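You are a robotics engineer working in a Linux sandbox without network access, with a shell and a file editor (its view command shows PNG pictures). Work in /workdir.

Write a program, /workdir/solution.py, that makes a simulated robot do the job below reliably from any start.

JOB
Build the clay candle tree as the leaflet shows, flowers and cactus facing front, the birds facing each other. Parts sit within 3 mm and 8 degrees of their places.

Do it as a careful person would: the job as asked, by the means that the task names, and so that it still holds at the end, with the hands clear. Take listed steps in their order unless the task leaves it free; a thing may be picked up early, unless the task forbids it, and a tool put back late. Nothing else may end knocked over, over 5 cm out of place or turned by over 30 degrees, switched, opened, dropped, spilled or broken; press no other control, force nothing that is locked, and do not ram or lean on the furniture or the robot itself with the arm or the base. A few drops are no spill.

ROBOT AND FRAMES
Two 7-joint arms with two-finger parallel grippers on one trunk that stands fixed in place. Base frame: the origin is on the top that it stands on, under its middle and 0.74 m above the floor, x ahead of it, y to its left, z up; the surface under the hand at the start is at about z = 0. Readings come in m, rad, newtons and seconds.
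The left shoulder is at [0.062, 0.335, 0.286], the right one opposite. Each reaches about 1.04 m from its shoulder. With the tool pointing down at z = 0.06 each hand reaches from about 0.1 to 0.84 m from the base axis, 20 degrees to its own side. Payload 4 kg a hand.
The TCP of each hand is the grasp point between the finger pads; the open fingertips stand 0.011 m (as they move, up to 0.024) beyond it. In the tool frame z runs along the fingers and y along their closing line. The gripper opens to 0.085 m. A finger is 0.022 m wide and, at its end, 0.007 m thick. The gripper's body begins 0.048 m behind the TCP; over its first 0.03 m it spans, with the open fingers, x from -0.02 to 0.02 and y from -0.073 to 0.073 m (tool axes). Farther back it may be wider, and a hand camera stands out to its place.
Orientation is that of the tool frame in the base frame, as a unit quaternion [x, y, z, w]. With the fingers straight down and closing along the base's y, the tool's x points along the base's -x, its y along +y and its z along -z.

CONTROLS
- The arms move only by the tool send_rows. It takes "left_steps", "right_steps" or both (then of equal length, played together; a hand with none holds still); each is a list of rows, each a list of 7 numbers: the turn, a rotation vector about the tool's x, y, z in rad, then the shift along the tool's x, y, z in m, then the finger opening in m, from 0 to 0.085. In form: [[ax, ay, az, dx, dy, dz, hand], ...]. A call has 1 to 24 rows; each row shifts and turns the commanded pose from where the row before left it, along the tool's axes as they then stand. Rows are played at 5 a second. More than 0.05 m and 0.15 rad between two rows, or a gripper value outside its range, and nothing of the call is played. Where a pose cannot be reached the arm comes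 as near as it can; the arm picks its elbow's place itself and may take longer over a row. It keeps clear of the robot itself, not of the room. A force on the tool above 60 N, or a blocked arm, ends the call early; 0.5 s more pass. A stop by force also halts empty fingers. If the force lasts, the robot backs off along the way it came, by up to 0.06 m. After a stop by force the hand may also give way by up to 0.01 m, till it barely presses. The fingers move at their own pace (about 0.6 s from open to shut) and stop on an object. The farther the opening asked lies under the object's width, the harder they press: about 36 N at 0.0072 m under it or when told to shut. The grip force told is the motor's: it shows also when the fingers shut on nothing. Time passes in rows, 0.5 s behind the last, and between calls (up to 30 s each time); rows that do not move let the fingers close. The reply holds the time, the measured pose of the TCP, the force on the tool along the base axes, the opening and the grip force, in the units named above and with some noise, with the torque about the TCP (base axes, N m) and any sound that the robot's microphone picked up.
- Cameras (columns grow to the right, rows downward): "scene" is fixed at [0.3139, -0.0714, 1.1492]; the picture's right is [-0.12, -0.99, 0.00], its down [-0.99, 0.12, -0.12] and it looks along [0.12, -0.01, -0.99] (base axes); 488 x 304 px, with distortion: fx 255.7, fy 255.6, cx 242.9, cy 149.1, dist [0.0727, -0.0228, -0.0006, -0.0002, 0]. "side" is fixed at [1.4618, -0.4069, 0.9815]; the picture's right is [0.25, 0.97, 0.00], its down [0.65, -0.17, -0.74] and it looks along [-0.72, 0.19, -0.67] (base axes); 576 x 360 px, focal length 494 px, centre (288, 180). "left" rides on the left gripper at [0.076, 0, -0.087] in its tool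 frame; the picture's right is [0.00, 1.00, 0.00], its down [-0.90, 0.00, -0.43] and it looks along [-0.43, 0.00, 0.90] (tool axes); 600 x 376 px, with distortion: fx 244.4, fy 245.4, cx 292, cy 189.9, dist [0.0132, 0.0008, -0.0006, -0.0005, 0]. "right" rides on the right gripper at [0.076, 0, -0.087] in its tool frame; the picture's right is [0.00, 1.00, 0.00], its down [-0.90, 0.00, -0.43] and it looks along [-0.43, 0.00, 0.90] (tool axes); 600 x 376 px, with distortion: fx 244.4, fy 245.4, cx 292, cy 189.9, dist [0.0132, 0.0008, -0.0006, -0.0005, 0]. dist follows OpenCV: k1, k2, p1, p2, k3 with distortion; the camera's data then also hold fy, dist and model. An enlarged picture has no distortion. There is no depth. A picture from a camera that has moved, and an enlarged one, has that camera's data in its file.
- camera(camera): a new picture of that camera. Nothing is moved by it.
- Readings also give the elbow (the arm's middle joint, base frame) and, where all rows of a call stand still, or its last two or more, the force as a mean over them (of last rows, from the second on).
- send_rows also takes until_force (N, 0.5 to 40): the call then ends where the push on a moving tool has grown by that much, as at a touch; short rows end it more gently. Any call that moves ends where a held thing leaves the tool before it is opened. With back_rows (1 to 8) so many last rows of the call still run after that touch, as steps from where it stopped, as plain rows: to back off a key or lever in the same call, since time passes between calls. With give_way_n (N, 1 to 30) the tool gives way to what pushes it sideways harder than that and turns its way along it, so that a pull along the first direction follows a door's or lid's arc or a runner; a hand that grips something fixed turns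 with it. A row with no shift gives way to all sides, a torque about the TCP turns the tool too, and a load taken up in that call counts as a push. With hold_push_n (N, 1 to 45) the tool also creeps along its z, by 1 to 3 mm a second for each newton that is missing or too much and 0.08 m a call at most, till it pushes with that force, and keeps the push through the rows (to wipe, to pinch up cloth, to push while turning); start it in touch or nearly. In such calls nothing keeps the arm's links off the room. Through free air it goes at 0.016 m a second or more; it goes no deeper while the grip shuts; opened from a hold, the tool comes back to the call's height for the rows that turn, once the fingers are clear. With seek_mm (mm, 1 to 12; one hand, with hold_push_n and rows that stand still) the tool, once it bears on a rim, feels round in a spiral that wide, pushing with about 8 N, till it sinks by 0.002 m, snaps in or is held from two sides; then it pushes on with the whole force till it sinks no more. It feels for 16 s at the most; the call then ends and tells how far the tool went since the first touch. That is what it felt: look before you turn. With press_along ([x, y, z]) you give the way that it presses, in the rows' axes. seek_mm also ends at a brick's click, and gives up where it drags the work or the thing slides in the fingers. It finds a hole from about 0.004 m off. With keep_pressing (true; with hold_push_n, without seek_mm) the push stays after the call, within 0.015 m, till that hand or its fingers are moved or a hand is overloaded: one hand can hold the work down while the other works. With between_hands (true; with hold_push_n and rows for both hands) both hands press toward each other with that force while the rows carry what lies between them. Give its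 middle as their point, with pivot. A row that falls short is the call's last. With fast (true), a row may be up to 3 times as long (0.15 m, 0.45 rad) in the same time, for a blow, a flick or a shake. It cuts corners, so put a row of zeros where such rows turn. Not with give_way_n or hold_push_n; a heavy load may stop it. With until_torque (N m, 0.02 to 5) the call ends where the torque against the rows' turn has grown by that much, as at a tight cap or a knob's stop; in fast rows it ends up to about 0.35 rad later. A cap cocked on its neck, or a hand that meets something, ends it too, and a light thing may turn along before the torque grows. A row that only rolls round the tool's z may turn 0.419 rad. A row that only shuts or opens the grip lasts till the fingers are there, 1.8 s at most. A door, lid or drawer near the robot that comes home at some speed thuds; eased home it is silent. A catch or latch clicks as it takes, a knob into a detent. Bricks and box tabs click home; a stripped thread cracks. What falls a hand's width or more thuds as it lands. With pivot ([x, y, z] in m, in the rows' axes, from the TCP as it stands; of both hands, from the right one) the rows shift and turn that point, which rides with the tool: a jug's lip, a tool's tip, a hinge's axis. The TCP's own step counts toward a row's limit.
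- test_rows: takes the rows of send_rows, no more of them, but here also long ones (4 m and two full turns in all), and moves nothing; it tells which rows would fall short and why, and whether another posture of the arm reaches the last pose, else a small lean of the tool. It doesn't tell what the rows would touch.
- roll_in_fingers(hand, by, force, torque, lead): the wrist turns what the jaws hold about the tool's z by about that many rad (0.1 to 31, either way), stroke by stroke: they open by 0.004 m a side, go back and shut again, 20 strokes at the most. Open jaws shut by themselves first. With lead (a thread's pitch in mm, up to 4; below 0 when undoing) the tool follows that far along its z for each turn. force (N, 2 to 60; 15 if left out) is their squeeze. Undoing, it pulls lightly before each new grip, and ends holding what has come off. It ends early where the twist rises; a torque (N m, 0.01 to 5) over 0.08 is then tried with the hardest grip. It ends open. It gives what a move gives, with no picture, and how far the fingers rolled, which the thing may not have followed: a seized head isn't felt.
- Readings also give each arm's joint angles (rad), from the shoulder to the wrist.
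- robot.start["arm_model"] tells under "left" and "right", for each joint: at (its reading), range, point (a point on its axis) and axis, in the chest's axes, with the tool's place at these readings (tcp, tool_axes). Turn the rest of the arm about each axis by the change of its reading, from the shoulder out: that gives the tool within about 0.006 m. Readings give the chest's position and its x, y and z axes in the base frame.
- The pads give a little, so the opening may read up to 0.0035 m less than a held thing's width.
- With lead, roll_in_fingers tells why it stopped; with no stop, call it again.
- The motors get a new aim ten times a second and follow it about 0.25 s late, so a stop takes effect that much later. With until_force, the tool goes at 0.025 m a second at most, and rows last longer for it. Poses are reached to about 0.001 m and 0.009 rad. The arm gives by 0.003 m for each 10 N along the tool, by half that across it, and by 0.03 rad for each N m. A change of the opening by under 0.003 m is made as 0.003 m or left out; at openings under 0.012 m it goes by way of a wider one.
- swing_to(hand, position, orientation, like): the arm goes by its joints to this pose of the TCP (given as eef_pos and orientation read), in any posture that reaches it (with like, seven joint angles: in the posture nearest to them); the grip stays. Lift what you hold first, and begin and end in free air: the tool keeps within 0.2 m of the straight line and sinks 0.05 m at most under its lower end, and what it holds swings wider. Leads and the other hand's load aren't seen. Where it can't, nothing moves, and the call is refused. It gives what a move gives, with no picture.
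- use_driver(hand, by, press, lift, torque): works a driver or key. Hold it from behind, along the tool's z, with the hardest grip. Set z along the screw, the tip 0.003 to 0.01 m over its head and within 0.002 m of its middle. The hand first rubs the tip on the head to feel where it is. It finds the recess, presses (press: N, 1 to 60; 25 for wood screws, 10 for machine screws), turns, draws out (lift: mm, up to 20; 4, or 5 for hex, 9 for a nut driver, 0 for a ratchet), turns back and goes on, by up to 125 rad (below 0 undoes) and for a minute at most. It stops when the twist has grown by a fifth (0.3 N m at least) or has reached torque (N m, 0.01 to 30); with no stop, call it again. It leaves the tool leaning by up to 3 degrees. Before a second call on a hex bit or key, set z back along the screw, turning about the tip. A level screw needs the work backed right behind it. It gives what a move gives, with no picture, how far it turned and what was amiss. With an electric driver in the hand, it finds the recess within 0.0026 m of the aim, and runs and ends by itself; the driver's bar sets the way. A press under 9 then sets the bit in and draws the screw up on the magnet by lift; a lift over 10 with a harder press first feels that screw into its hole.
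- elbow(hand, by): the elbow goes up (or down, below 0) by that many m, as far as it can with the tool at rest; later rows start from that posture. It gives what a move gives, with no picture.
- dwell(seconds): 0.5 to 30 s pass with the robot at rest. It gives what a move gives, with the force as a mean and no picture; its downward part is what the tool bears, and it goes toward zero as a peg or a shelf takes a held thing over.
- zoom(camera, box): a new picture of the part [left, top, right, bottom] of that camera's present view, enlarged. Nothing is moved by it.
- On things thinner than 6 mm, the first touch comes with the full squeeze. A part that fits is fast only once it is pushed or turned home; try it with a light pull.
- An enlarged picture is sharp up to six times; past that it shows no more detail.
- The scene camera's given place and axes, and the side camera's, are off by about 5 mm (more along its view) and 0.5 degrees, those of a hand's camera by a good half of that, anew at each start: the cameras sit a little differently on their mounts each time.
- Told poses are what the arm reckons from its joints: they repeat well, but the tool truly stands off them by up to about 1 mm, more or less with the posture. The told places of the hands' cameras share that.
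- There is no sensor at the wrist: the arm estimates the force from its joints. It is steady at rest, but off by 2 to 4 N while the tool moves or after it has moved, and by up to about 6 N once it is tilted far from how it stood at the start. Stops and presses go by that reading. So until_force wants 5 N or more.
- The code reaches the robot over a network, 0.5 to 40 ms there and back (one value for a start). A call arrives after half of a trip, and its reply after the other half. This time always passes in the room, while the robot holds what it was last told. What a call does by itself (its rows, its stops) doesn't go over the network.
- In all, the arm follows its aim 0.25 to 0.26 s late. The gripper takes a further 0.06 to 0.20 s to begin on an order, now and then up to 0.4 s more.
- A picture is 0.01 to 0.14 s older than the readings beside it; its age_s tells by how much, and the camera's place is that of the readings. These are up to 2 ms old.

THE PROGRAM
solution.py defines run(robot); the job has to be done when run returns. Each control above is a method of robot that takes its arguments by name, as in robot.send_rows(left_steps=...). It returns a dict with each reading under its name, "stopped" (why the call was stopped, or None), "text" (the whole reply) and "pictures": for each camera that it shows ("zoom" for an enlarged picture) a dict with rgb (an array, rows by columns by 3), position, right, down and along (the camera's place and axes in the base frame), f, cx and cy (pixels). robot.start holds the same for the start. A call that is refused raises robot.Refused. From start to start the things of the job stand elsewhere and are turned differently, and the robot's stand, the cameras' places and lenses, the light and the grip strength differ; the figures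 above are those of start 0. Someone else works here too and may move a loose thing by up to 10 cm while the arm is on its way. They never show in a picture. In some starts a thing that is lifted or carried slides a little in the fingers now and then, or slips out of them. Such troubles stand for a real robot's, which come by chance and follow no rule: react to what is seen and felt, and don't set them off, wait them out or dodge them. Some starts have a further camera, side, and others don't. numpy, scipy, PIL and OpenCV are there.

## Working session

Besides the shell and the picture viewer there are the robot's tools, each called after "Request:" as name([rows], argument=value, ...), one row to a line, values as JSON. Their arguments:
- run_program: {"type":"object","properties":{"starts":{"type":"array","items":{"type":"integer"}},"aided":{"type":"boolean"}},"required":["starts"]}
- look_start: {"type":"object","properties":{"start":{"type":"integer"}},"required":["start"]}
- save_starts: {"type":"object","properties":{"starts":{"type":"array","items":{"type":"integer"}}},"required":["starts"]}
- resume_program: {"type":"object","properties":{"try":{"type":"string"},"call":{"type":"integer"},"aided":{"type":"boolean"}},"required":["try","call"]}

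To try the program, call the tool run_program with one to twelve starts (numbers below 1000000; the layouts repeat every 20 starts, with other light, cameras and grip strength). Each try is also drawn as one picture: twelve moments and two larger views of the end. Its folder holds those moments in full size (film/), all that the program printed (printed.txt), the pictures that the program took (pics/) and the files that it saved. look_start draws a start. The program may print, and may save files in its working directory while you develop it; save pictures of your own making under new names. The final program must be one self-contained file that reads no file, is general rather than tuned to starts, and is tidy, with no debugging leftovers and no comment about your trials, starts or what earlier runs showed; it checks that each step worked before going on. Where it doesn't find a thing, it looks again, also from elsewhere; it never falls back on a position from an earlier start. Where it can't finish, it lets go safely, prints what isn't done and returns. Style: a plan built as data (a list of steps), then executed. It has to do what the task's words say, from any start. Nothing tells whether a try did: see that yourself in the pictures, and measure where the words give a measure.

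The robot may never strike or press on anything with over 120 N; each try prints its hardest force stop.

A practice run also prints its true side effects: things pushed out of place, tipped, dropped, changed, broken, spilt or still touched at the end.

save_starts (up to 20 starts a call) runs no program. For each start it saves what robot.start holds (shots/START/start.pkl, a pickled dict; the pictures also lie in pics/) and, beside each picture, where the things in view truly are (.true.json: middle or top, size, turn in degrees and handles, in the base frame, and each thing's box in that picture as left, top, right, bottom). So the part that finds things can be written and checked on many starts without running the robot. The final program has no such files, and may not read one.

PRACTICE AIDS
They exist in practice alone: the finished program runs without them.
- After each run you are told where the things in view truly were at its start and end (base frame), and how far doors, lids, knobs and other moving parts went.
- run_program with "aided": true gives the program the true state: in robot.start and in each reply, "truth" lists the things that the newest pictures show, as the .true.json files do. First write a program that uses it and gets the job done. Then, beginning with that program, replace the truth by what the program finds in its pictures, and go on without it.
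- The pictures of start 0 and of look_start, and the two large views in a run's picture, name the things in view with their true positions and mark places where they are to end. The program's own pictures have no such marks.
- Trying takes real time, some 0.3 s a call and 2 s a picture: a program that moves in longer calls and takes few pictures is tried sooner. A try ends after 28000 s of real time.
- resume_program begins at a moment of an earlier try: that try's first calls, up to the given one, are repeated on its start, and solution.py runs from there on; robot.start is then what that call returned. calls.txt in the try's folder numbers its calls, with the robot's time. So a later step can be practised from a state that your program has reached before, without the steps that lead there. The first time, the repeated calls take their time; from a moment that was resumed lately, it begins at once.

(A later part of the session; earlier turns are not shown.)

```bash
cd /workdir; cat src/30_view.py src/40_measure.py src/50_arm.py
```

```text
# ---------------------------------------------------------------- pictures

class View:
    """A pinhole picture; frame holds the camera's right, down and along axes and its place.

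    `grey` is how the table top comes out in it, and `robot` the robot's solids at the time.
    """

    def __init__(self, frame, focal, centre, size, rgb=None, grey=None, robot=()):
        self.frame, self.focal, self.centre = frame, focal, np.array(centre, float)
        self.size, self.rgb, self.grey, self.robot = np.array(size), rgb, grey, list(robot)

    @property
    def eye(self):
        return self.frame[:3, 3]

    @classmethod
    def of(cls, picture, grey=None, robot=()):
        rgb, focal = np.ascontiguousarray(picture["rgb"]), picture["f"]
        centre = picture["cx"], picture["cy"]
        if picture.get("dist") is not None:
            lens = np.array([[focal, 0, centre[0]], [0, picture.get("fy", focal), centre[1]], UP])
            ideal = np.array([[focal, 0, centre[0]], [0, focal, centre[1]], UP])
            rgb = cv2.undistort(rgb, lens, np.array(picture["dist"], float), None, ideal)
        return cls(told_frame(picture), focal, centre, rgb.shape[1::-1], rgb.astype(np.float32), grey, robot)

    def local(self, points):
        return (points - self.eye) @ self.frame[:3, :3]

    def project(self, points):
        local = self.local(points)
        return local[..., :2] / np.maximum(local[..., 2:], 1e-3) * self.focal + self.centre

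    def rays(self, pixels):
        """Directions through pixels, scaled to unit depth."""
        flat = (pixels - self.centre) / self.focal
        return flat @ self.frame[:3, :2].T + self.frame[:3, 2]

    def on_level(self, pixels, height):
        rays = self.rays(pixels)
        return self.eye + rays * (height - self.eye[2]) / np.minimum(rays[..., 2:], -1e-3)

    def shows(self, pixels, margin=0):
        return ((pixels > margin) & (pixels < self.size - margin)).all(-1)

    def sample(self, pixels):
        """Colours at a two-dimensional array of pixels."""
        return cv2.remap(self.rgb, (pixels - 0.5).astype(np.float32), None, cv2.INTER_LINEAR,
                         borderMode=cv2.BORDER_REPLICATE)

    def look_up(self, image, points):
        """The values of an image of this view's size where it shows the points."""
        x, y = np.moveaxis(np.clip(self.project(points), 0, self.size - 1).astype(int), -1, 0)
        return image[y, x]

    def blank(self):
        """The picture's border, and what is left empty once its distortion is taken out."""
        empty = np.pad(~self.rgb.any(2), 1, constant_values=True).astype(np.uint8)
        return cv2.dilate(empty, np.ones((5, 5)))[1:-1, 1:-1] > 0

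    def moved(self, mount):
        return View(self.frame @ mount, self.focal, self.centre, self.size, self.rgb, self.grey, self.robot)

    def window(self, points, pixels, whole=False):
        """A slightly rolled virtual view of about so many pixels around the points.

        It is cut to the picture unless `whole` is asked for, and None if they are out of sight.
        """
        seen = self.project(points)
        low, high = np.maximum(seen.min(0) - 3, 0), np.minimum(seen.max(0) + 3, self.size)
        if (high - low < 4).any() or (whole and self.local(points)[:, 2].min() < 0.02):
            return None
        if whole:
            low, high = seen.min(0) - 3, seen.max(0) + 3
        roll = yawed(0.2)
        corners = (grid(*zip(low, high)) - self.centre) @ roll[:2, :2]
        scale = min(1.5, np.sqrt(pixels / np.prod(np.ptp(corners, axis=0))))
        size = np.ceil(np.ptp(corners, axis=0) * scale).astype(int)
        return View(self.frame @ roll, self.focal * scale, -corners.min(0) * scale, size)


def told_frame(picture):
    axes = np.stack([picture["right"], picture["down"], picture["along"]], 1)
    return pose(picture["position"], Rotation.from_matrix(axes).as_matrix())


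def pixel_grid(view):
    return np.dstack(np.meshgrid(*map(np.arange, view.size))) + 0.5


def corners_of(solids):
    _, _, centres, axes, tapers = map(np.array, zip(*solids))
    cubes = CUBE * (1 + np.abs(tapers)[:, None, None] * (1, 1, 0))
    return (centres[:, None] + cubes @ axes.transpose(0, 2, 1)).reshape(-1, 3)


def render(view, solids):
    """The depth and the number of the nearest solid (or -1) at each pixel."""
    width, height = view.size
    depth, which = np.full((height, width), np.inf), np.full((height, width), -1)
    xs, ys = ((np.arange(n) + 0.5 - c) / view.focal for n, c in zip(view.size, view.centre))
    corners = corners_of(solids).reshape(-1, 8, 3)
    pixels, ahead = view.project(corners), view.local(corners)[..., 2].max(1) > 0
    lows = np.clip(pixels.min(1), 0, view.size).astype(int)
    highs = np.clip(pixels.max(1) + 1, 0, view.size).astype(int)
    for number in np.flatnonzero((highs > lows).all(1) & ahead):
        solid, (x0, y0), (x1, y1) = solids[number], lows[number], highs[number]
        shrink = np.linalg.inv(solid.axes)
        rays = [a * xs[x0:x1] + (b * ys[y0:y1, None] + c)
                for a, b, c in shrink @ view.frame[:3, :3]]
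        with np.errstate(invalid="ignore", divide="ignore"):
            hit = first_hit(solid, shrink @ (view.eye - solid.centre), *rays)
        patch = np.s_[y0:y1, x0:x1]
        nearer = (hit > 0) & (hit < depth[patch])
        depth[patch][nearer], which[patch][nearer] = hit[nearer], number
    return depth, which


def covered(view, solids, above=-np.inf):
    """The pixels that the solids cover or nearly cover, where they are higher than `above`."""
    small = View(view.frame, view.focal / 2, view.centre / 2, view.size // 2)
    depth, which = render(small, solids)
    heights = small.eye[2] + small.rays(pixel_grid(small))[..., 2] * np.minimum(depth, 9)
    size = 2 * int(0.012 * small.focal + 1) + 1
    mask = cv2.dilate(((which >= 0) & (heights > above)).astype(np.uint8), np.ones((size, size)))
    return cv2.resize(mask, tuple(view.size), interpolation=cv2.INTER_NEAREST) > 0


Outline = namedtuple("Outline", "points normals inner outer solid length")


def outline(view, solids, others=(), pixels=50000):
    """The visible colour edges of the solids, with the colours on their two sides."""
    window = view.window(corners_of(solids), pixels)
    if window is None:
        return None
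    every = list(solids) + list(others) + view.robot
    depth, which = render(window, every)
    colours = np.array([solid.colour for solid in every] + [UNKNOWN])[which]
    own = (which >= 0) & (which < len(solids))
    regions = np.where(own, colours, np.where(colours == UNKNOWN, UNKNOWN, colours + 16))
    padded = np.pad(regions, 1, mode="edge"), np.pad(depth, 1, mode="edge")
    found = []
    for dx, dy in ((1, 0), (-1, 0), (0, 1), (0, -1)):
        region, beyond = (np.roll(a, (-dy, -dx), (0, 1))[1:-1, 1:-1] for a in padded)
        mirrored = (region == UNKNOWN) & (beyond < depth + 0.04)  # the pads reflect what they hold
        rows, columns = np.nonzero(own & (region % 16 != colours) & (depth < beyond) & ~mirrored)
        found.append(np.stack([columns + 0.5 + dx / 2, rows + 0.5 + dy / 2, columns, rows,
                               region[rows, columns] % 16], 1))
    found = np.concatenate(found)
    columns, rows, outer = found[:, 2:].astype(int).T
    inner, normals = colours[rows, columns], np.zeros((len(found), 2))
    for colour in np.unique(inner):
        soft = cv2.GaussianBlur((regions == colour).astype(np.float32), (0, 0), 1.3)
        mine = inner == colour
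        normals[mine] = -np.stack([g[rows[mine], columns[mine]] for g in np.gradient(soft)[::-1]], 1)
    points = window.eye + window.rays(found[:, :2]) * depth[rows, columns, None]
    keep = (np.linalg.norm(normals, axis=1) > 0.12) & view.shows(view.project(points), 4)
    keep &= ~((inner == WHITE) & (outer == UNKNOWN))
    if keep.sum() < 8:
        return None
    length = keep.sum() * view.focal / window.focal
    keep = np.flatnonzero(keep)[::keep.sum() // 700 + 1]
    normals = unit(normals[keep]) @ window.frame[:3, :2].T @ view.frame[:3, :2]
    return Outline(points[keep], normals, inner[keep], outer[keep], which[rows, columns][keep], length)


HUES = {BLUE: (222, 22), GREEN: (138, 36), YELLOW: (46, 13), ORANGE: (17, 11), RED: (0, 10),
        PINK: (328, 18)}


def ramp(values, low, high):
    return np.clip((values - low) / (high - low), 0, 1)


def colour_shares(rgb, grey, shadows=False):
    """How much each pixel looks like each colour; grey is how the table top comes out.

    With `shadows`, the hues count in dark places too, and what is all but black may be any colour.
    """
    hue, strength, value = np.moveaxis(cv2.cvtColor((rgb / grey).astype(np.float32),
                                                    cv2.COLOR_RGB2HSV), -1, 0)
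    vivid = ramp(strength, 0.22, 0.42) * ramp(value * strength, 0.05, 0.12)
    shares = np.zeros(hue.shape + (UNKNOWN + 1,), np.float32)
    tinted = ramp(strength, 0.15, 0.35) * ramp(value * strength, 0.02, 0.05) if shadows else vivid
    for colour, (middle, width) in HUES.items():
        shares[..., colour] = tinted * ramp(np.abs(wrap(hue - middle, 360)), width + 5, width - 3)
    if shadows:
        shares[..., :WHITE] = np.maximum(shares[..., :WHITE], 0.7 * ramp(value, 0.25, 0.12)[..., None])
    shares[..., BLACK] = (1 - vivid) * ramp(value, 0.7, 0.4)
    shares[..., WHITE] = (1 - vivid) * ramp(value, 0.4, 0.7)
    shares[..., SHADE] = np.clip(1 - value / 1.5, 0, 1)
    shares[..., LIGHT] = (1 - vivid) * ramp(value, 0.95, 1.2)
    return shares


def find_edges(view, edges, pixels, reach, band):
    """How far along its normal each expected edge lies in the picture, and how plain it is.

    An edge is a sharp change with the right colours in bands on its two sides (all in pixels).
    """
    steps = np.arange(-2 * (reach + band) - 2, 2 * (reach + band) + 3) / 2
    rgb = view.sample(pixels[:, None] + steps[:, None] * edges.normals[:, None])
    rows = np.arange(len(pixels))
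    beside_black = (edges.inner == BLACK) | (edges.outer == BLACK)
    shares = np.where(beside_black[:, None, None], colour_shares(rgb, view.grey),
                      colour_shares(rgb, view.grey, shadows=True))
    inside = shares[rows, :, edges.inner] - shares[rows, :, edges.outer]
    brightness = np.log(rgb.sum(2) + 30)
    inside = np.where((edges.inner == SHADE)[:, None], -2 * brightness, inside)
    inside = np.where((edges.outer == SHADE)[:, None], 2 * brightness, inside)
    fall = np.float32([[1] * 2 * band + [0] + [-1] * 2 * band]) / (2 * band)
    contrast = np.clip(cv2.filter2D(inside.astype(np.float32), -1, fall), 0, 1)
    tone = np.sqrt(rgb / view.grey)
    sharpness = np.linalg.norm(np.roll(tone, 2, 1) - np.roll(tone, -2, 1), axis=2)
    nearness = (np.abs(steps) <= reach) * (1 - 0.35 * (steps / reach) ** 2)
    best = (contrast * sharpness / (sharpness + 0.3) * nearness).argmax(1)
    change = np.linalg.norm(np.roll(rgb, 1, 1) - np.roll(rgb, -1, 1), axis=2)
    around = np.clip(best[:, None] + np.arange(-4, 5), 1, len(steps) - 2)
    change = change[rows[:, None], around]
    peak = np.maximum(change - 0.6 * change.max(1, keepdims=True), 0) + 1e-6
    plain = ramp(contrast[rows, best], 0.1, 0.45) * ramp(sharpness[rows, best], 0.04, 0.14)
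    return (peak * steps[around]).sum(1) / peak.sum(1), plain


# ---------------------------------------------------------------- measuring

def freedom(frame, shifts, turns):
    """Rows of (shift, turn) in the base frame: likely errors (mm, degrees) along frame's axes."""
    rows = np.diag(np.r_[np.multiply(shifts, MM), np.multiply(turns, DEG)])
    return (rows @ np.kron(np.eye(2), frame[:3, :3].T))[rows.any(1)]


def on_table(shift, turn):
    return freedom(np.eye(4), (shift, shift, 0), (0, 0, turn))


def nudged(frame, twist):
    return pose(frame[:3, 3] + twist[:3], pose(turn=twist[3:])[:3, :3] @ frame[:3, :3])


Fit = namedtuple("Fit", "pose agreement doubt mount")


def refine(views, solids, guess, free, others=(), reaches=(4, 2, 1), mount_free=np.zeros((0, 6))):
    """Moves a part from `guess` till its outline lies on the edges in the views.

    `free` says how the part may be off, and `mount_free` how the camera may be. Edges are
    sought within each of `reaches` (mm) in turn. The result tells what share of the outline
    agrees with the pictures and the covariance of the part's shift and turn.
    """
    count = len(free)
    state = np.zeros(count + len(mount_free) + 1)

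    def standing():
        mount = nudged(np.eye(4), state[count:-1] @ mount_free)
        return nudged(guess, state[:count] @ free), mount

    for reach in reaches:
        frame, mount = standing()
        drawn = [(view, outline(view.moved(mount), turned(solids, frame), others)) for view in views]
        drawn = [(view, edges, apply(inverse(frame), edges.points)) for view, edges in drawn if edges]
        for _ in range(3):
            frame, mount = standing()
            normal, pull, agreeing = np.eye(len(state)), -state, np.full(2, (0, 1e-9))
            for view, edges, points in drawn:
                view, points = view.moved(mount), apply(frame, points)
                local = view.local(points)
                scale = view.focal / np.median(local[:, 2]) * MM
                span = max(2, int(reach * scale))
                offset, plain = find_edges(view, edges, view.project(points), span, int(2.5 + 0.4 * scale))
                slope = np.c_[edges.normals, -(edges.normals * local[:, :2]).sum(1) / local[:, 2]]
                slope *= view.focal / local[:, 2:]
                in_base = slope @ view.frame[:3, :3].T
                by_part = np.c_[in_base, np.cross(points - frame[:3, 3], in_base)] @ free.T
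                by_mount = -np.c_[slope, np.cross(local, slope)] @ mount_free.T
                noise = np.hypot(0.5, 0.15 * scale)
                rows = np.c_[by_part, by_mount, np.full(len(points), noise)]
                offset = offset - state[-1] * noise
                weight = plain / (1 + (offset / (span / 3 + 0.3)) ** 2)
                weight *= min(edges.length / 15, 50) / len(points) / noise ** 2
                normal += (rows * weight[:, None]).T @ rows
                pull += rows.T @ (weight * offset)
                close = (plain > 0.3) & (np.abs(offset) < np.hypot(1, 0.5 * scale))
                agreeing += np.multiply(edges.length, (close.mean(), 1))
            state += np.linalg.solve(normal, pull)
    frame, mount = standing()
    doubt = free.T @ np.linalg.inv(normal)[:count, :count] @ free
    return Fit(frame, agreeing[0] / agreeing[1], doubt, mount)


Match = namedtuple("Match", "score visible pose")


def likeness(view, shares, kind, frame, reach):
    """How well a part covers its colours in the picture, once slid by up to `reach` to suit.

    The UNKNOWN share marks the pixels that tell nothing.
    """
    solids = turned(kind.solids, frame)
    window = view.window(corners_of(solids), 900 + len(kind.points) // 2, whole=True)
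    if window is None:
        return Match(0, 0, frame)
    colours = np.array([solid.colour for solid in solids] + [UNKNOWN])[render(window, solids)[1]]
    vivid, body = colours < WHITE, colours != UNKNOWN
    around = (cv2.dilate(body.astype(np.uint8), np.ones((7, 7))) > 0) & ~body
    if not vivid.any():
        return Match(0, 0, frame)
    slides = grid(*[np.linspace(-reach, reach, 9)] * 2, [0])
    middle = apply(frame, kind.marks.mean(0))
    moves = view.project(middle + slides) - view.project(middle)

    def shares_at(mask, channel):
        pixels = view.project(window.eye + window.rays(np.argwhere(mask)[:, ::-1] + 0.5))
        x, y = np.clip(pixels + moves[:, None], 0, view.size - 1).astype(int).transpose(2, 0, 1)
        return shares[y, x, channel].sum(1)

    expected = vivid.sum() - shares_at(vivid, UNKNOWN)
    agreeing = shares_at(vivid, colours[vivid])
    spilt = sum(shares_at(around, colour) for colour in np.unique(colours[vivid]))
    scores = agreeing / (np.maximum(expected, 0.6 * vivid.sum()) + spilt)
    white = colours == WHITE
    if white.sum() > vivid.sum():
        intruding = shares_at(white, kind.colour) / vivid.sum()
        light = shares_at(white, LIGHT) / (white.sum() - shares_at(white, UNKNOWN) + 1)
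        scores = scores * ramp(light, 0, 0.4) + 0.1 - 0.5 * intruding
    best = (scores - 0.2 * np.linalg.norm(slides, axis=1)).argmax()
    return Match(scores[best], expected[len(slides) // 2] / vivid.sum(), shifted(frame, slides[best]))


def patches(view, shares, colour):
    """The middle pixels of the patches of a colour that are large enough to be part of a part."""
    _, _, sizes, middles = cv2.connectedComponentsWithStats((shares[..., colour] > 0.4).astype(np.uint8))
    middles = middles[1:] + 0.5
    depth = view.local(view.on_level(middles, 0.02))[:, 2]
    return middles[sizes[1:, cv2.CC_STAT_AREA] * (depth / view.focal) ** 2 > (6 * MM) ** 2]


def guesses(view, middles, kind, rest):
    """Poses of a part resting like `rest` that would put its marks on these patches."""
    marks = apply(rest, kind.marks)
    spots = view.on_level(middles, marks[0, 2])
    if len(marks) == 2:
        span = marks[1] - marks[0]
        turns = [(a, np.arctan2(*(b - a)[1::-1]) - np.arctan2(span[1], span[0]))
                 for a, b in itertools.permutations(spots, 2)
                 if abs(np.linalg.norm(b - a) - np.linalg.norm(span)) < 0.008]
    else:
        count = 16 if lean_of(rest) > 0.1 else {FOOT: 1, BIRD: 16}.get(kind, 8 * (kind.symmetry == 2))
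        turns = itertools.product(spots, np.arange(max(count, 1)) * np.pi / 8)
    return [shifted(yawed(turn) @ rest, spot - apply(yawed(turn), marks[0])) for spot, turn in turns]


def keyed_turn(views, kind, frame):
    """Turns a part whose outline is round till its dark keys lie on dark spots of the views."""
    frames = [frame @ yawed(turn) for turn in np.arange(-np.pi, np.pi, 2 * DEG) / kind.symmetry]
    keys = np.array([apply(candidate, kind.keys) for candidate in frames])
    return frames[sum(view.sample(view.project(keys)).sum((1, 2)) for view in views).argmin()]


# ---------------------------------------------------------------- the arms

FOLDED = np.array([(0, 0.05, 0, 1.4, 0, 1.7, 0), (0, -0.3, 0, 1.55, 0, 1.85, 0)])


class Arm:
    """One arm: its kinematics, its camera's mount, and its state as last read."""

    def __init__(self, side, start):
        model = start["arm_model"][side]
        chest = pose(start["chest position"], np.transpose(start["chest axes"]))
        self.side, self.at, self.limits = side, np.array(model["at"]), np.array(model["range"])
        self.pivots = apply(chest, model["point"])
        self.axes = unit(np.array(model["axis"]) @ chest[:3, :3].T)
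        self.foot = self.pivots[0] * (1, 1, 0)
        self.read(start)
        self.first_tool = self.aim = self.tool  # rows go on from the aim, not from where the tool got to
        self.mount = inverse(self.tool) @ told_frame(start["pictures"][side])
        self.mount_error = np.eye(4)
        self.asked = min(self.opening, 0.085)
        self.looks = []
        self.load = self.in_hand = self.width = None

    def read(self, reply):
        turn = Rotation.from_quat(reply[self.side + "_orientation"]).as_matrix()
        self.tool = pose(reply[self.side + "_eef_pos"], turn)
        self.joints = np.array(reply[self.side + "_joint angles"])
        self.opening = reply[self.side + "_grip_width"]
        self.force = np.array(reply[self.side + "_contact_force"])

    def chain(self, postures):
        """The tool poses, and the joints' pivots and axes, for rows of joint angles."""
        frames = np.tile(np.eye(4), (len(postures), 1, 1))
        pivots, axes = [], []
        for pivot, axis, angles in zip(self.pivots, self.axes, (postures - self.at).T):
            pivots.append(frames[:, :3, :3] @ pivot + frames[:, :3, 3])
            axes.append(frames[:, :3, :3] @ axis)
            frames[:, :3, :3] = frames[:, :3, :3] @ Rotation.from_rotvec(np.outer(angles, axis)).as_matrix()
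            frames[:, :3, 3] = pivots[-1] - frames[:, :3, :3] @ pivot
        return frames @ self.first_tool, np.stack(pivots, 1), np.stack(axes, 1)

    def tool_at(self, posture):
        return self.chain(posture[None])[0][0]

    def solve(self, tools, seeds, margin=0.1):
        """Postures near `seeds`, with the same third joint, for tool poses; NaN where none is."""
        tools = np.array(tools)
        postures = np.array(np.broadcast_to(seeds, (len(tools), 7)))
        for step in range(16):
            now, pivots, axes = self.chain(postures)
            turn = turn_vector(tools[:, :3, :3] @ now[:, :3, :3].transpose(0, 2, 1))
            if step < 2:
                postures[:, 6] += (turn * axes[:, 6]).sum(1)
                continue
            error = np.c_[tools[:, :3, 3] - now[:, :3, 3], 0.3 * turn]
            slopes = np.concatenate([np.cross(axes, now[:, None, :3, 3] - pivots), 0.3 * axes], 2)
            slopes[:, 2] = 0
            square = slopes.transpose(0, 2, 1) @ slopes + 1e-4 * np.eye(6)
            change = (slopes @ np.linalg.solve(square, error[..., None]))[..., 0]
            postures += change / np.maximum(1, 2 * np.abs(change).max(1, keepdims=True))
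        postures = wrap(postures)
        good = (np.linalg.norm(error, axis=1) < MM) & (self.slack(postures) > margin)
        return np.where(good[:, None] & (postures[:, 3:4] > 0.3), postures, np.nan)

    def reach(self, tools, elbow=0.0):
        """Elbow-up postures for tool poses, with the third joint at `elbow`."""
        tools = np.array(tools)
        wrists = tools[:, :3, 3] - 0.31 * tools[:, :3, 2] - self.foot
        seeds = np.tile([0, 0.4, elbow, 1.5, 0, 1.2, 0], (len(tools), 1))
        seeds[:, 0] = np.arctan2(wrists[:, 1], wrists[:, 0]) * self.axes[0, 2]
        return self.solve(tools, seeds)

    def slack(self, postures):
        return np.minimum(postures - self.limits[:, 0], self.limits[:, 1] - postures).min(-1)

    def column(self):
        return turned(lathe(UNKNOWN, [(0, 50), (190, 50), (230, 68), (330, 68), (350, 40)]),
                      pose(self.foot))

    def links(self):
        """The moving links as they stand, without the hand."""
        shoulder, elbow, wrist, flange = self.chain(self.joints[None])[1][0, [1, 3, 5, 6]] / MM
        return (cone(UNKNOWN, shoulder, elbow, 62, 62) + ball(UNKNOWN, elbow, 75)
                + cone(UNKNOWN, elbow, wrist, 60, 52) + ball(UNKNOWN, wrist, 65)
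                + cone(UNKNOWN, wrist, flange, 52, 44))

    def hand(self):
        return turned(hand_solids(self.opening / MM), self.tool)

    def solids(self):
        return self.column() + self.links() + self.hand()

    def cloud(self):
        """Points on the hand and its load, in the tool frame."""
        points = hand_points(5 * round(self.opening / MM / 5), 8)
        return points if self.load is None else np.r_[points, apply(self.in_hand, self.load.kind.points[::3])]
```

```bash
cd /workdir; cat src/60_world.py src/70_paths.py
```

```text
# ---------------------------------------------------------------- what stands where

LEAST_SCORE, SURE_SCORE, GOOD_WORTH, FULL_WORTH = 0.55, 0.72, 0.5, 0.6
BLIND = np.eye(UNKNOWN + 1)[UNKNOWN]
SMALL_KINDS = [kind for kind in KIT if kind not in (FOOT, LONG_BOUGH, SHORT_BOUGH)]
Sighting = namedtuple("Sighting", "kind match worth")


class Part:
    """A part that has been found: `worth` rates its best sighting, `base` is what it is built on."""

    def __init__(self, kind, frame, worth):
        self.kind, self.pose, self.worth = kind, frame, worth
        self.base = self.step = None

    def solids(self):
        return turned(self.kind.solids, self.pose)

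    def points(self):
        return apply(self.pose, self.kind.points)

    def middle(self):
        return apply(self.pose, UP * self.kind.height / 2)


class World:
    """The table (its y points to the wall), the leaflet and the parts, as far as seen."""

    CELL, HALF = 0.008, 170

    def __init__(self, arms):
        self.arms, self.parts, self.fallen = arms, [], set()
        self.table = self.leaflet = None
        self.unexplored = 0.25  # up to this height there may be things that are not known yet
        side = (np.arange(2 * self.HALF) - self.HALF) * self.CELL
        self.ground = grid(side, side, [0])
        self.votes, self.whites = np.zeros((len(self.ground), 3)), []

    def robot(self):
        return MAST + [solid for arm in self.arms for solid in arm.solids()]

    def around(self, *left_out):
        """The leaflet and all parts but these and the held ones, as solids."""
        left_out += tuple(arm.load for arm in self.arms)
        leaflet = [] if self.leaflet is None else turned(LEAFLET, self.leaflet)
        return leaflet + [s for part in self.parts if part not in left_out for s in part.solids()]

    def over_table(self, points, margin=0.0):
        return (np.abs(apply(inverse(self.table), points)[..., :2]) < TABLE_SIZE / 2 - margin).all(-1)

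    def table_colour(self, view):
        """The colour of the table top in this view, or None if too little of it shows."""
        spots = view.on_level(pixel_grid(view), 0)
        known = (self.over_table(spots, 0.03) if self.table is not None else
                 (np.abs(spots - self.arms[0].foot * (1, 0, 0))[..., :2] < (0.08, 0.33)).all(-1))
        known &= ~covered(view, view.robot + self.around())
        return np.median(view.rgb[known], 0) if known.sum() > 300 else None

    def find_furniture(self, view):
        """Adds a wide view to what is known of the table and the leaflet."""
        relative = view.rgb / view.grey
        value = relative.mean(2)
        tint = np.ptp(relative, axis=2) / (value + 0.05)
        told = ~covered(view, view.robot) & ~view.blank()
        top = ramp(tint, 0.16, 0.08) * ramp(value, 1.35, 1.2) * ramp(value, 0.4, 0.55)
        floor = ramp(relative[..., 0] / (relative[..., 2] + 0.01), 1.17, 1.27) * (value > 0.6)
        white = ramp(value, 1.15, 1.3) * ramp(tint, 0.3, 0.2)
        near = np.linalg.norm(self.ground - view.eye, axis=1) < 2.5 * view.eye[2]
        self.votes += view.look_up(np.dstack([top * told, floor * told, told]), self.ground) * near[:, None]
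        self.whites.append((view, (2 * white - 1) * told))
        self.fit_table()
        self.fit_leaflet()

    def fit_table(self):
        """The table is the grey oblong under both arms, with floor to be seen before it."""
        side = 2 * self.HALF
        seen = (self.votes[:, :2] / (self.votes[:, 2:] + 0.3)).astype(np.float32)
        feet, best = np.array([arm.foot for arm in self.arms]), -np.inf
        size = np.rint(TABLE_SIZE / self.CELL).astype(int)
        for angle in np.arange(0, np.pi, DEG / 2):
            turn = yawed(angle)[:2, :2]
            warp = np.c_[turn[::-1], self.HALF - turn[::-1].sum(1) * self.HALF]
            top, floor = cv2.split(cv2.warpAffine(seen.reshape(side, side, 2), warp, (side, side),
                                                  flags=cv2.INTER_LINEAR | cv2.WARP_INVERSE_MAP))
            sums = (cv2.boxFilter(top - 4 * floor, -1, size, normalize=False)
                    + 2 * cv2.boxFilter(floor, -1, size + 12, normalize=False))
            across = feet[:, :2] @ turn
            low, high = across.max(0) - TABLE_SIZE / 2, across.min(0) + TABLE_SIZE / 2
            (x0, y0), (x1, y1) = (np.array([low, high]) / self.CELL + self.HALF).astype(int)
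            sums = sums[y0:y1 + 1, x0:x1 + 1]
            if sums.size and sums.max() > best:
                best, (y, x) = sums.max(), np.unravel_index(sums.argmax(), sums.shape)
                centre = (np.array([x + x0, y + y0, self.HALF]) - self.HALF) * self.CELL
                self.table = yawed(angle) @ pose(centre)
        x, y, _ = apply(inverse(self.table), self.ground).T
        beside = (np.abs(x) < TABLE_SIZE[0] / 2) & (np.abs(np.abs(y) - TABLE_SIZE[1] / 2 - 0.08) < 0.08)
        if seen[beside, 1] @ np.sign(y[beside]) > 0:
            self.table = self.table @ yawed(np.pi)

    def fit_leaflet(self):
        """The leaflet is the white board before the wall that faces the table's front."""
        width, length = LEAFLET_SIZE * MM
        sheet = grid(np.linspace(-0.48, 0.48, 12) * width, np.linspace(0.02, 0.98, 9) * length, [0])
        rim = grid(np.linspace(-0.56, 0.56, 14) * width, np.linspace(-0.1, 0.4, 6) * length, [0])
        rim = rim[(np.abs(rim[:, 0]) > width / 2) | (rim[:, 1] < -0.01)]
        x, y, z = apply(LEAFLET_FACE, np.r_[sheet, rim]).T
        signs = np.r_[np.ones(len(sheet)), -2 * np.ones(len(rim))]

        def best_of(places):
            cos, sin = np.cos(places[:, 2:]), np.sin(places[:, 2:])
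            spots = apply(self.table, np.stack(np.broadcast_arrays(
                places[:, :1] + cos * x - sin * y, places[:, 1:2] + sin * x + cos * y, z), -1))
            return places[sum(view.look_up(white, spots) @ signs for view, white in self.whites).argmax()]

        place = best_of(grid(np.arange(-25, 26) * 0.02, np.arange(12) * 0.02, np.arange(-3, 4) * 8 * DEG))
        place = best_of(place + grid(*[np.arange(-5, 6)] * 3) * (0.004, 0.004, 1.5 * DEG))
        self.leaflet = self.table @ pose((*place[:2], 0), UP * place[2])

    def loose(self, kind=None):
        """The parts that are neither built in nor held."""
        held = [arm.load for arm in self.arms]
        return [part for part in self.parts
                if part.base is None and part not in held and kind in (None, part.kind)]

    def complete(self):
        return not KIT - Counter(part.kind for part in self.parts if part.worth > GOOD_WORTH)

    def forget(self, part):
        self.parts = [other for other in self.parts if other is not part]

    def lose(self, arm):
        self.fallen.add(arm.load.kind)
        self.forget(arm.load)
        arm.load = None

    def move(self, part, frame):
        change = frame @ inverse(part.pose)
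        for borne in self.parts:
            if borne.base is part and borne is not part:
                self.move(borne, change @ borne.pose)
        part.pose = frame

    def table_shares(self, view, hidden, grain):
        """The colours on the table, but for where solids hide it or pixels are over `grain` wide."""
        shares = colour_shares(view.rgb, view.grey)
        spots = view.on_level(pixel_grid(view), 0)
        far = np.linalg.norm(spots - view.eye, axis=2) > min(2.2 * view.eye[2], grain * view.focal)
        shares[far | view.blank() | ~self.over_table(spots, 0.004)] = BLIND
        shares[covered(view, view.robot, LOOSE_HEIGHT) | covered(view, hidden)] = BLIND
        return shares

    def unexplained(self, view):
        """Where this view shows colours that belong to no well-known part."""
        shares = self.table_shares(view, self.around(*[p for p in self.parts if p.worth <= GOOD_WORTH]), 6 * MM)
        return view.on_level(np.concatenate([patches(view, shares, colour) for colour in HUES]), 0.025)

    def notice(self, view):
        """Brings the loose parts up to date with a view."""
        shares = self.table_shares(view, self.around(*self.loose()), 2.6 * MM)

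        def sighting(kind, frame, reach):
            match = likeness(view, shares, kind, frame, reach)
            grain = np.linalg.norm(frame[:3, 3] - view.eye) / view.focal / MM
            return Sighting(kind, match, min(match.score * match.visible ** 0.5 - 0.12 * grain, FULL_WORTH))

        def account_for(part):
            shares[covered(view, part.solids())] = BLIND

        doubtful = {}
        for part in sorted(self.loose(), key=lambda p: -len(p.kind.points)):
            seen = sighting(part.kind, part.pose, 0.008)
            if seen.match.score < SURE_SCORE and seen.match.visible > 0.6:
                doubtful[part] = seen
                continue
            if seen.worth >= part.worth and seen.match.visible > 0.6:
                part.pose, part.worth = seen.match.pose, seen.worth
            account_for(part)
        for kinds in ([FOOT], [LONG_BOUGH], [SHORT_BOUGH], SMALL_KINDS):
            middles = {colour: patches(view, shares, colour) for colour in {kind.colour for kind in kinds}}
            found = [sighting(kind, frame, 0.02 if kind is FOOT else 0.006) for kind in kinds
                     for rest in (kind.rests if False and kind in self.fallen else [np.eye(4)])
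                     for frame in guesses(view, middles[kind.colour], kind, rest)]
            for seen in sorted(found, key=lambda s: -s.match.score):
                if seen.match.score > LEAST_SCORE and seen.match.visible > 0.6:
                    seen = sighting(seen.kind, seen.match.pose, 0.002)
                    if seen.match.score > LEAST_SCORE and seen.match.visible > 0.6 and self.admits(seen):
                        account_for(self.enter(seen, doubtful))
        self.parts = [part for part in self.parts if part not in doubtful
                      or doubtful[part].match.score > 0.3 or doubtful[part].match.visible < 0.8]

    def admits(self, seen):
        """Whether the place of a sighting is not taken by a larger part that is well known."""
        larger = [part.points() for part in self.parts
                  if part.worth > GOOD_WORTH and len(part.kind.points) > 1.6 * len(seen.kind.points)
                  and part.kind not in SMALL_KINDS]
        return all(np.linalg.norm(points - seen.match.pose[:3, 3], axis=1).min() > 0.007 for points in larger)

    def enter(self, seen, doubtful):
        """Takes a sighting for a new part, or for the one that was known in about that place."""
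        new = Part(seen.kind, seen.match.pose, seen.worth)
        for old in self.loose():
            same = old.kind is new.kind
            if np.linalg.norm(old.middle() - new.middle()) < (1 if same and KIT[new.kind] == 1 else 0.02):
                gone = old in doubtful and doubtful.pop(old).match.score < seen.match.score - 0.15
                if gone or new.worth >= old.worth:
                    old.kind, old.pose, old.worth = new.kind, new.pose, new.worth
                return old
        self.parts.append(new)
        return new


# ---------------------------------------------------------------- finding ways

MAST_POINTS, LEAFLET_POINTS = surface_points(MAST, 6 * MM), surface_points(LEAFLET, 6 * MM)
TRAVEL_ROOM, LINK_ROOM, FINGER_ROOM = 0.022, 0.012, 2.5 * MM
ELBOWS = (0, 0.6, -0.6, 1.1, -1.1)

# Balls that enclose an arm's links: between which two joints, how far along, and the radius.
LINK_BALLS = np.array([(1, 3, share, 0.058) for share in np.linspace(0.42, 0.88, 5)]
                      + [(3, 5, 0, 0.072), (5, 6, 0, 0.06), (5, 6, 0.3, 0.05), (5, 6, 0.55, 0.043)]
                      + [(3, 5, share, 0.055) for share in np.linspace(0.17, 0.85, 5)])
HAND_BALLS = np.array([(0, 0, -0.01), (0, 0, -0.08), (0.05, 0, -0.13)])


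def link_balls(pivots):
    start, end = (pivots[:, LINK_BALLS[:, column].astype(int)] for column in (0, 1))
    return start + (end - start) * LINK_BALLS[:, 2:3]


def effort(postures, others):
    """About how much it takes to swing between postures."""
    change = np.abs(postures - others)
    return change.max(-1) + 0.15 * change.sum(-1)


class Obstacles:
    """A cloud of points, the table and the wall, to measure the room that is left to an arm."""

    def __init__(self, world, points):
        columns = [surface_points(arm.column(), 6 * MM) for arm in world.arms]
        leaflet = apply(world.leaflet, LEAFLET_POINTS)
        self.tree = cKDTree(np.concatenate([MAST_POINTS, leaflet, *columns, *points]), balanced_tree=False)
        self.level, self.backward = world.unexplored, world.table[:3, 1]
        self.wall = world.table[:3, 3] @ self.backward + TABLE_SIZE[1] / 2 - 0.02

    @classmethod
    def of(cls, world, arm, other=True):
        """All that this arm and its load can run into, with or without the other arm."""
        others = [surface_points(second.links() + second.hand(), 10 * MM)
                  for second in world.arms if other and second is not arm]
        return cls(world, others + [part.points() for part in world.parts if part is not arm.load])

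    def room(self, points, limit):
        near = self.tree.query(points, distance_upper_bound=limit)[0]
        return np.minimum(np.minimum(near, limit), self.wall - points @ self.backward)

    def link_room(self, pivots):
        return (self.room(link_balls(pivots), 0.12) - LINK_BALLS[:, 3]).min(1)

    def rooms(self, arm, postures, cloud):
        """The room around the links, and around, beneath and behind a cloud that moves with the tool."""
        tools, pivots, _ = arm.chain(postures)
        points = cloud @ tools[:, :3, :3].transpose(0, 2, 1) + tools[:, None, :3, 3]
        upper_arm = np.linalg.norm(points[:, ::5, None] - link_balls(pivots)[:, None, :5], axis=3)
        return np.stack([self.link_room(pivots), self.room(points, 0.03).min(1),
                         points[..., 2].min(1) - self.level, upper_arm.min((1, 2)) - 0.065], 1)

    def allow(self, arm, postures):
        return (self.rooms(arm, postures, arm.cloud()) > TRAVEL_ROOM).all(1)


def route(arm, goal, obstacles):
    """Postures to swing through from where the arm stands to `goal`; none if there is no way."""
    cloud = arm.cloud()
    ends = np.array([arm.joints, goal])
    end_rooms = np.minimum(obstacles.rooms(arm, ends, cloud), TRAVEL_ROOM)
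    end_tools = arm.chain(ends)[0]

    def free(postures):
        """Near the two ends, which may be tight, less room is asked for."""
        tools = arm.chain(postures)[0]
        away = np.linalg.norm(tools[:, None, :3, 3] - end_tools[:, :3, 3], axis=2)
        asked = (end_rooms - 0.15 * np.abs(end_rooms) - MM + 0.12 * away[..., None]).min(1)
        return (obstacles.rooms(arm, postures, cloud) > np.minimum(asked, TRAVEL_ROOM)).all(1)

    def free_between(one, other):
        count = 6 + int(np.abs(other - one) @ (60, 60, 35, 45, 25, 30, 12))
        postures = np.linspace(one, other, count)[1:-1]
        return all(free(postures[start::4]).all() for start in range(4))

    between = np.linspace(*ends, 5)
    tools = arm.chain(between)[0]
    vias = [arm.solve(pose(UP * rise) @ tools, between) for rise in (0.04, 0.09, 0.16, 0.25, 0.35)]
    vias += [np.where((1, 0, 0, 0, 0, 0, 1), between, folded) for folded in FOLDED]
    vias = np.concatenate(vias)
    vias = vias[np.isfinite(vias[:, 0])]
    scattered = np.repeat(vias, 4, 0)
    scattered += np.random.default_rng(0).normal(size=scattered.shape) * (0.4, 0.3, 0.4, 0.3, 0.3, 0.3, 0.6)
    for nodes in (vias, np.r_[vias, scattered[arm.slack(scattered) > 0.1]]):
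        nodes = np.r_[ends, nodes[free(nodes)]]
        costs, passed = effort(nodes[:, None], nodes) + 0.35, set()
        for _ in range(500):
            before, path = dijkstra(costs, indices=1, return_predecessors=True)[1], [0]
            while before[path[-1]] >= 0:
                path.append(before[path[-1]])
            if len(path) == 1:
                break
            for a, b in zip(path, path[1:]):
                if (a, b) not in passed and not free_between(nodes[a], nodes[b]):
                    costs[a, b] = costs[b, a] = 0
                    break
                passed.add((a, b))
            else:
                return list(nodes[path[1:]])
    return []


def pointing_down(direction, tilt):
    """The tool's turn when it closes along `direction` and leans to its camera's side by `tilt`."""
    return yawed(direction - np.pi / 2) @ pose(turn=(0, np.pi, 0)) @ pose(turn=(0, -tilt, 0))


# The tool's pose in a part's frame. Holds with one key are the same to the part's symmetry.
Hold = namedtuple("Hold", "key tool width cost")
Way = namedtuple("Way", "arm hold tool posture")


@functools.cache
def holds_of(kind):
    holds = []
    for grip, tilt in itertools.product(kind.grips, range(-50, 51, 10)):
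        for direction in grip.directions:
            turn = pointing_down(direction * DEG, tilt * DEG)
            past_axis = (14 - 11 * abs(np.sin(tilt * DEG))) / np.cos(tilt * DEG)
            place = UP * (grip.low + 14) + turn[:3, 2] * (past_axis - fingertip(grip.width))
            key = (grip, tilt, direction % (360 // kind.symmetry) if kind.symmetry else 0)
            cost = (tilt / 22) ** 2 + 0.3 * (tilt < 0) + 0.8 * (kind.symmetry == 2 and direction % 90 > 0)
            holds.append(Hold(key, shifted(turn, place * MM), grip.width, cost))
    return holds


class Site:
    """A part in some pose, and the ways in which a hand can go straight down on it and up again."""

    def __init__(self, world, part, frame, holds, depth=0.0):
        self.frame, self.depth, self.rooms = frame, depth, {}
        own = apply(frame, part.kind.points)
        self.rise = max(depth + 0.025, np.ptp(own[:, 2]) + 0.02)
        self.points = np.concatenate([own] + [p.points() for p in world.parts if p is not part])
        self.world, self.ways = world, []
        tools = frame @ np.array([hold.tool for hold in holds])
        self.pad_level = min(apply(tool, pad_corners(hold.width))[:, 2].min()
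                             for tool, hold in zip(tools, holds))
        beneath = ((self.points[:, 2] < self.pad_level - 0.3 * MM)
                   & (np.linalg.norm(self.points[:, :2] - own[:, :2].mean(0), axis=1) < 0.06))
        self.obstacles = Obstacles(world, [self.points[~beneath]])
        for arm in [arm for arm in world.arms if arm.load is part] or world.arms:
            waiting = np.flatnonzero(tools[:, 2, 2] < -0.45)
            for elbow in ELBOWS:
                waiting = self.try_reaching(arm, holds, tools, waiting, elbow)

    def try_reaching(self, arm, holds, tools, waiting, elbow):
        """Notes the ways that work with this elbow and returns the holds that are still without."""
        if not len(waiting):
            return waiting
        low = arm.reach(tools[waiting], elbow)
        numbers, low = waiting[np.isfinite(low[:, 0])], low[np.isfinite(low[:, 0])]
        if not len(numbers):
            return waiting
        high = arm.solve(pose(UP * self.rise) @ tools[numbers], low)
        good = effort(low, high) < 1.2
        for postures in (low, np.where(good[:, None], high, low)):
            good &= self.obstacles.link_room(arm.chain(postures)[1]) > LINK_ROOM
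        self.ways += [Way(arm, holds[n], tools[n], q) for n, q in zip(numbers[good], high[good])]
        return np.setdiff1d(waiting, numbers[good])

    def room(self, way):
        """The least room that the opened hand has on its way down."""
        if id(way.hold) not in self.rooms:
            points = apply(way.tool, hand_points(way.hold.width + OPENING_PLAY, 3.5))
            room = 0.008 if points[:, 2].min() > max(self.pad_level - 2 * MM, 0.5 * MM) else 0
            for rise in np.linspace(0, self.rise, 2 + int(self.rise / 0.008)):
                if room > FINGER_ROOM:
                    room = min(room, self.obstacles.room(points + UP * rise, room).min())
            self.rooms[id(way.hold)] = room
        return self.rooms[id(way.hold)]

    def tightness(self, way):
        """How poorly a way suits for lack of room, or of a clear view on the part."""
        room = self.room(way)
        eye = apply(way.tool, way.arm.mount[:3, 3])
        sight = np.linspace(eye, self.frame[:3, 3], 16)[:10] + UP * self.depth
        hidden = self.obstacles.room(sight, 0.007).min() < 0.007
        return np.inf if room <= FINGER_ROOM else (max(0.0065 - room, 0) / 0.002) ** 2 + 3 * hidden


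def strain(way):
    """How poorly a way suits: a hand that leans, and joints near their ends."""
    return way.hold.cost / 2 + 3 * max(0.35 - way.arm.slack(way.posture), 0)


def best_ways(*sites):
    """One way for each site in turn, all with the same arm and hold; or None."""
    options = [(0.0, ())]
    for site in sites:
        alike = {}
        for way in site.ways:
            alike.setdefault((way.arm, way.hold.key), []).append((way, strain(way)))
        options = [(cost + extra + 0.4 * effort(ways[-1].posture if ways else way.arm.joints, way.posture),
                    ways + (way,))
                   for cost, ways in options
                   for way, extra in (alike.get((ways[0].arm, ways[0].hold.key), []) if ways
                                      else itertools.chain(*alike.values()))]
    least, best = np.inf, None
    for cost, ways in sorted(options, key=lambda option: option[0]):
        for site, way in zip(sites[::-1], ways[::-1]):
            cost += site.tightness(way) if cost < least else 0
        if cost < least:
            least, best = cost, ways
    return best
```

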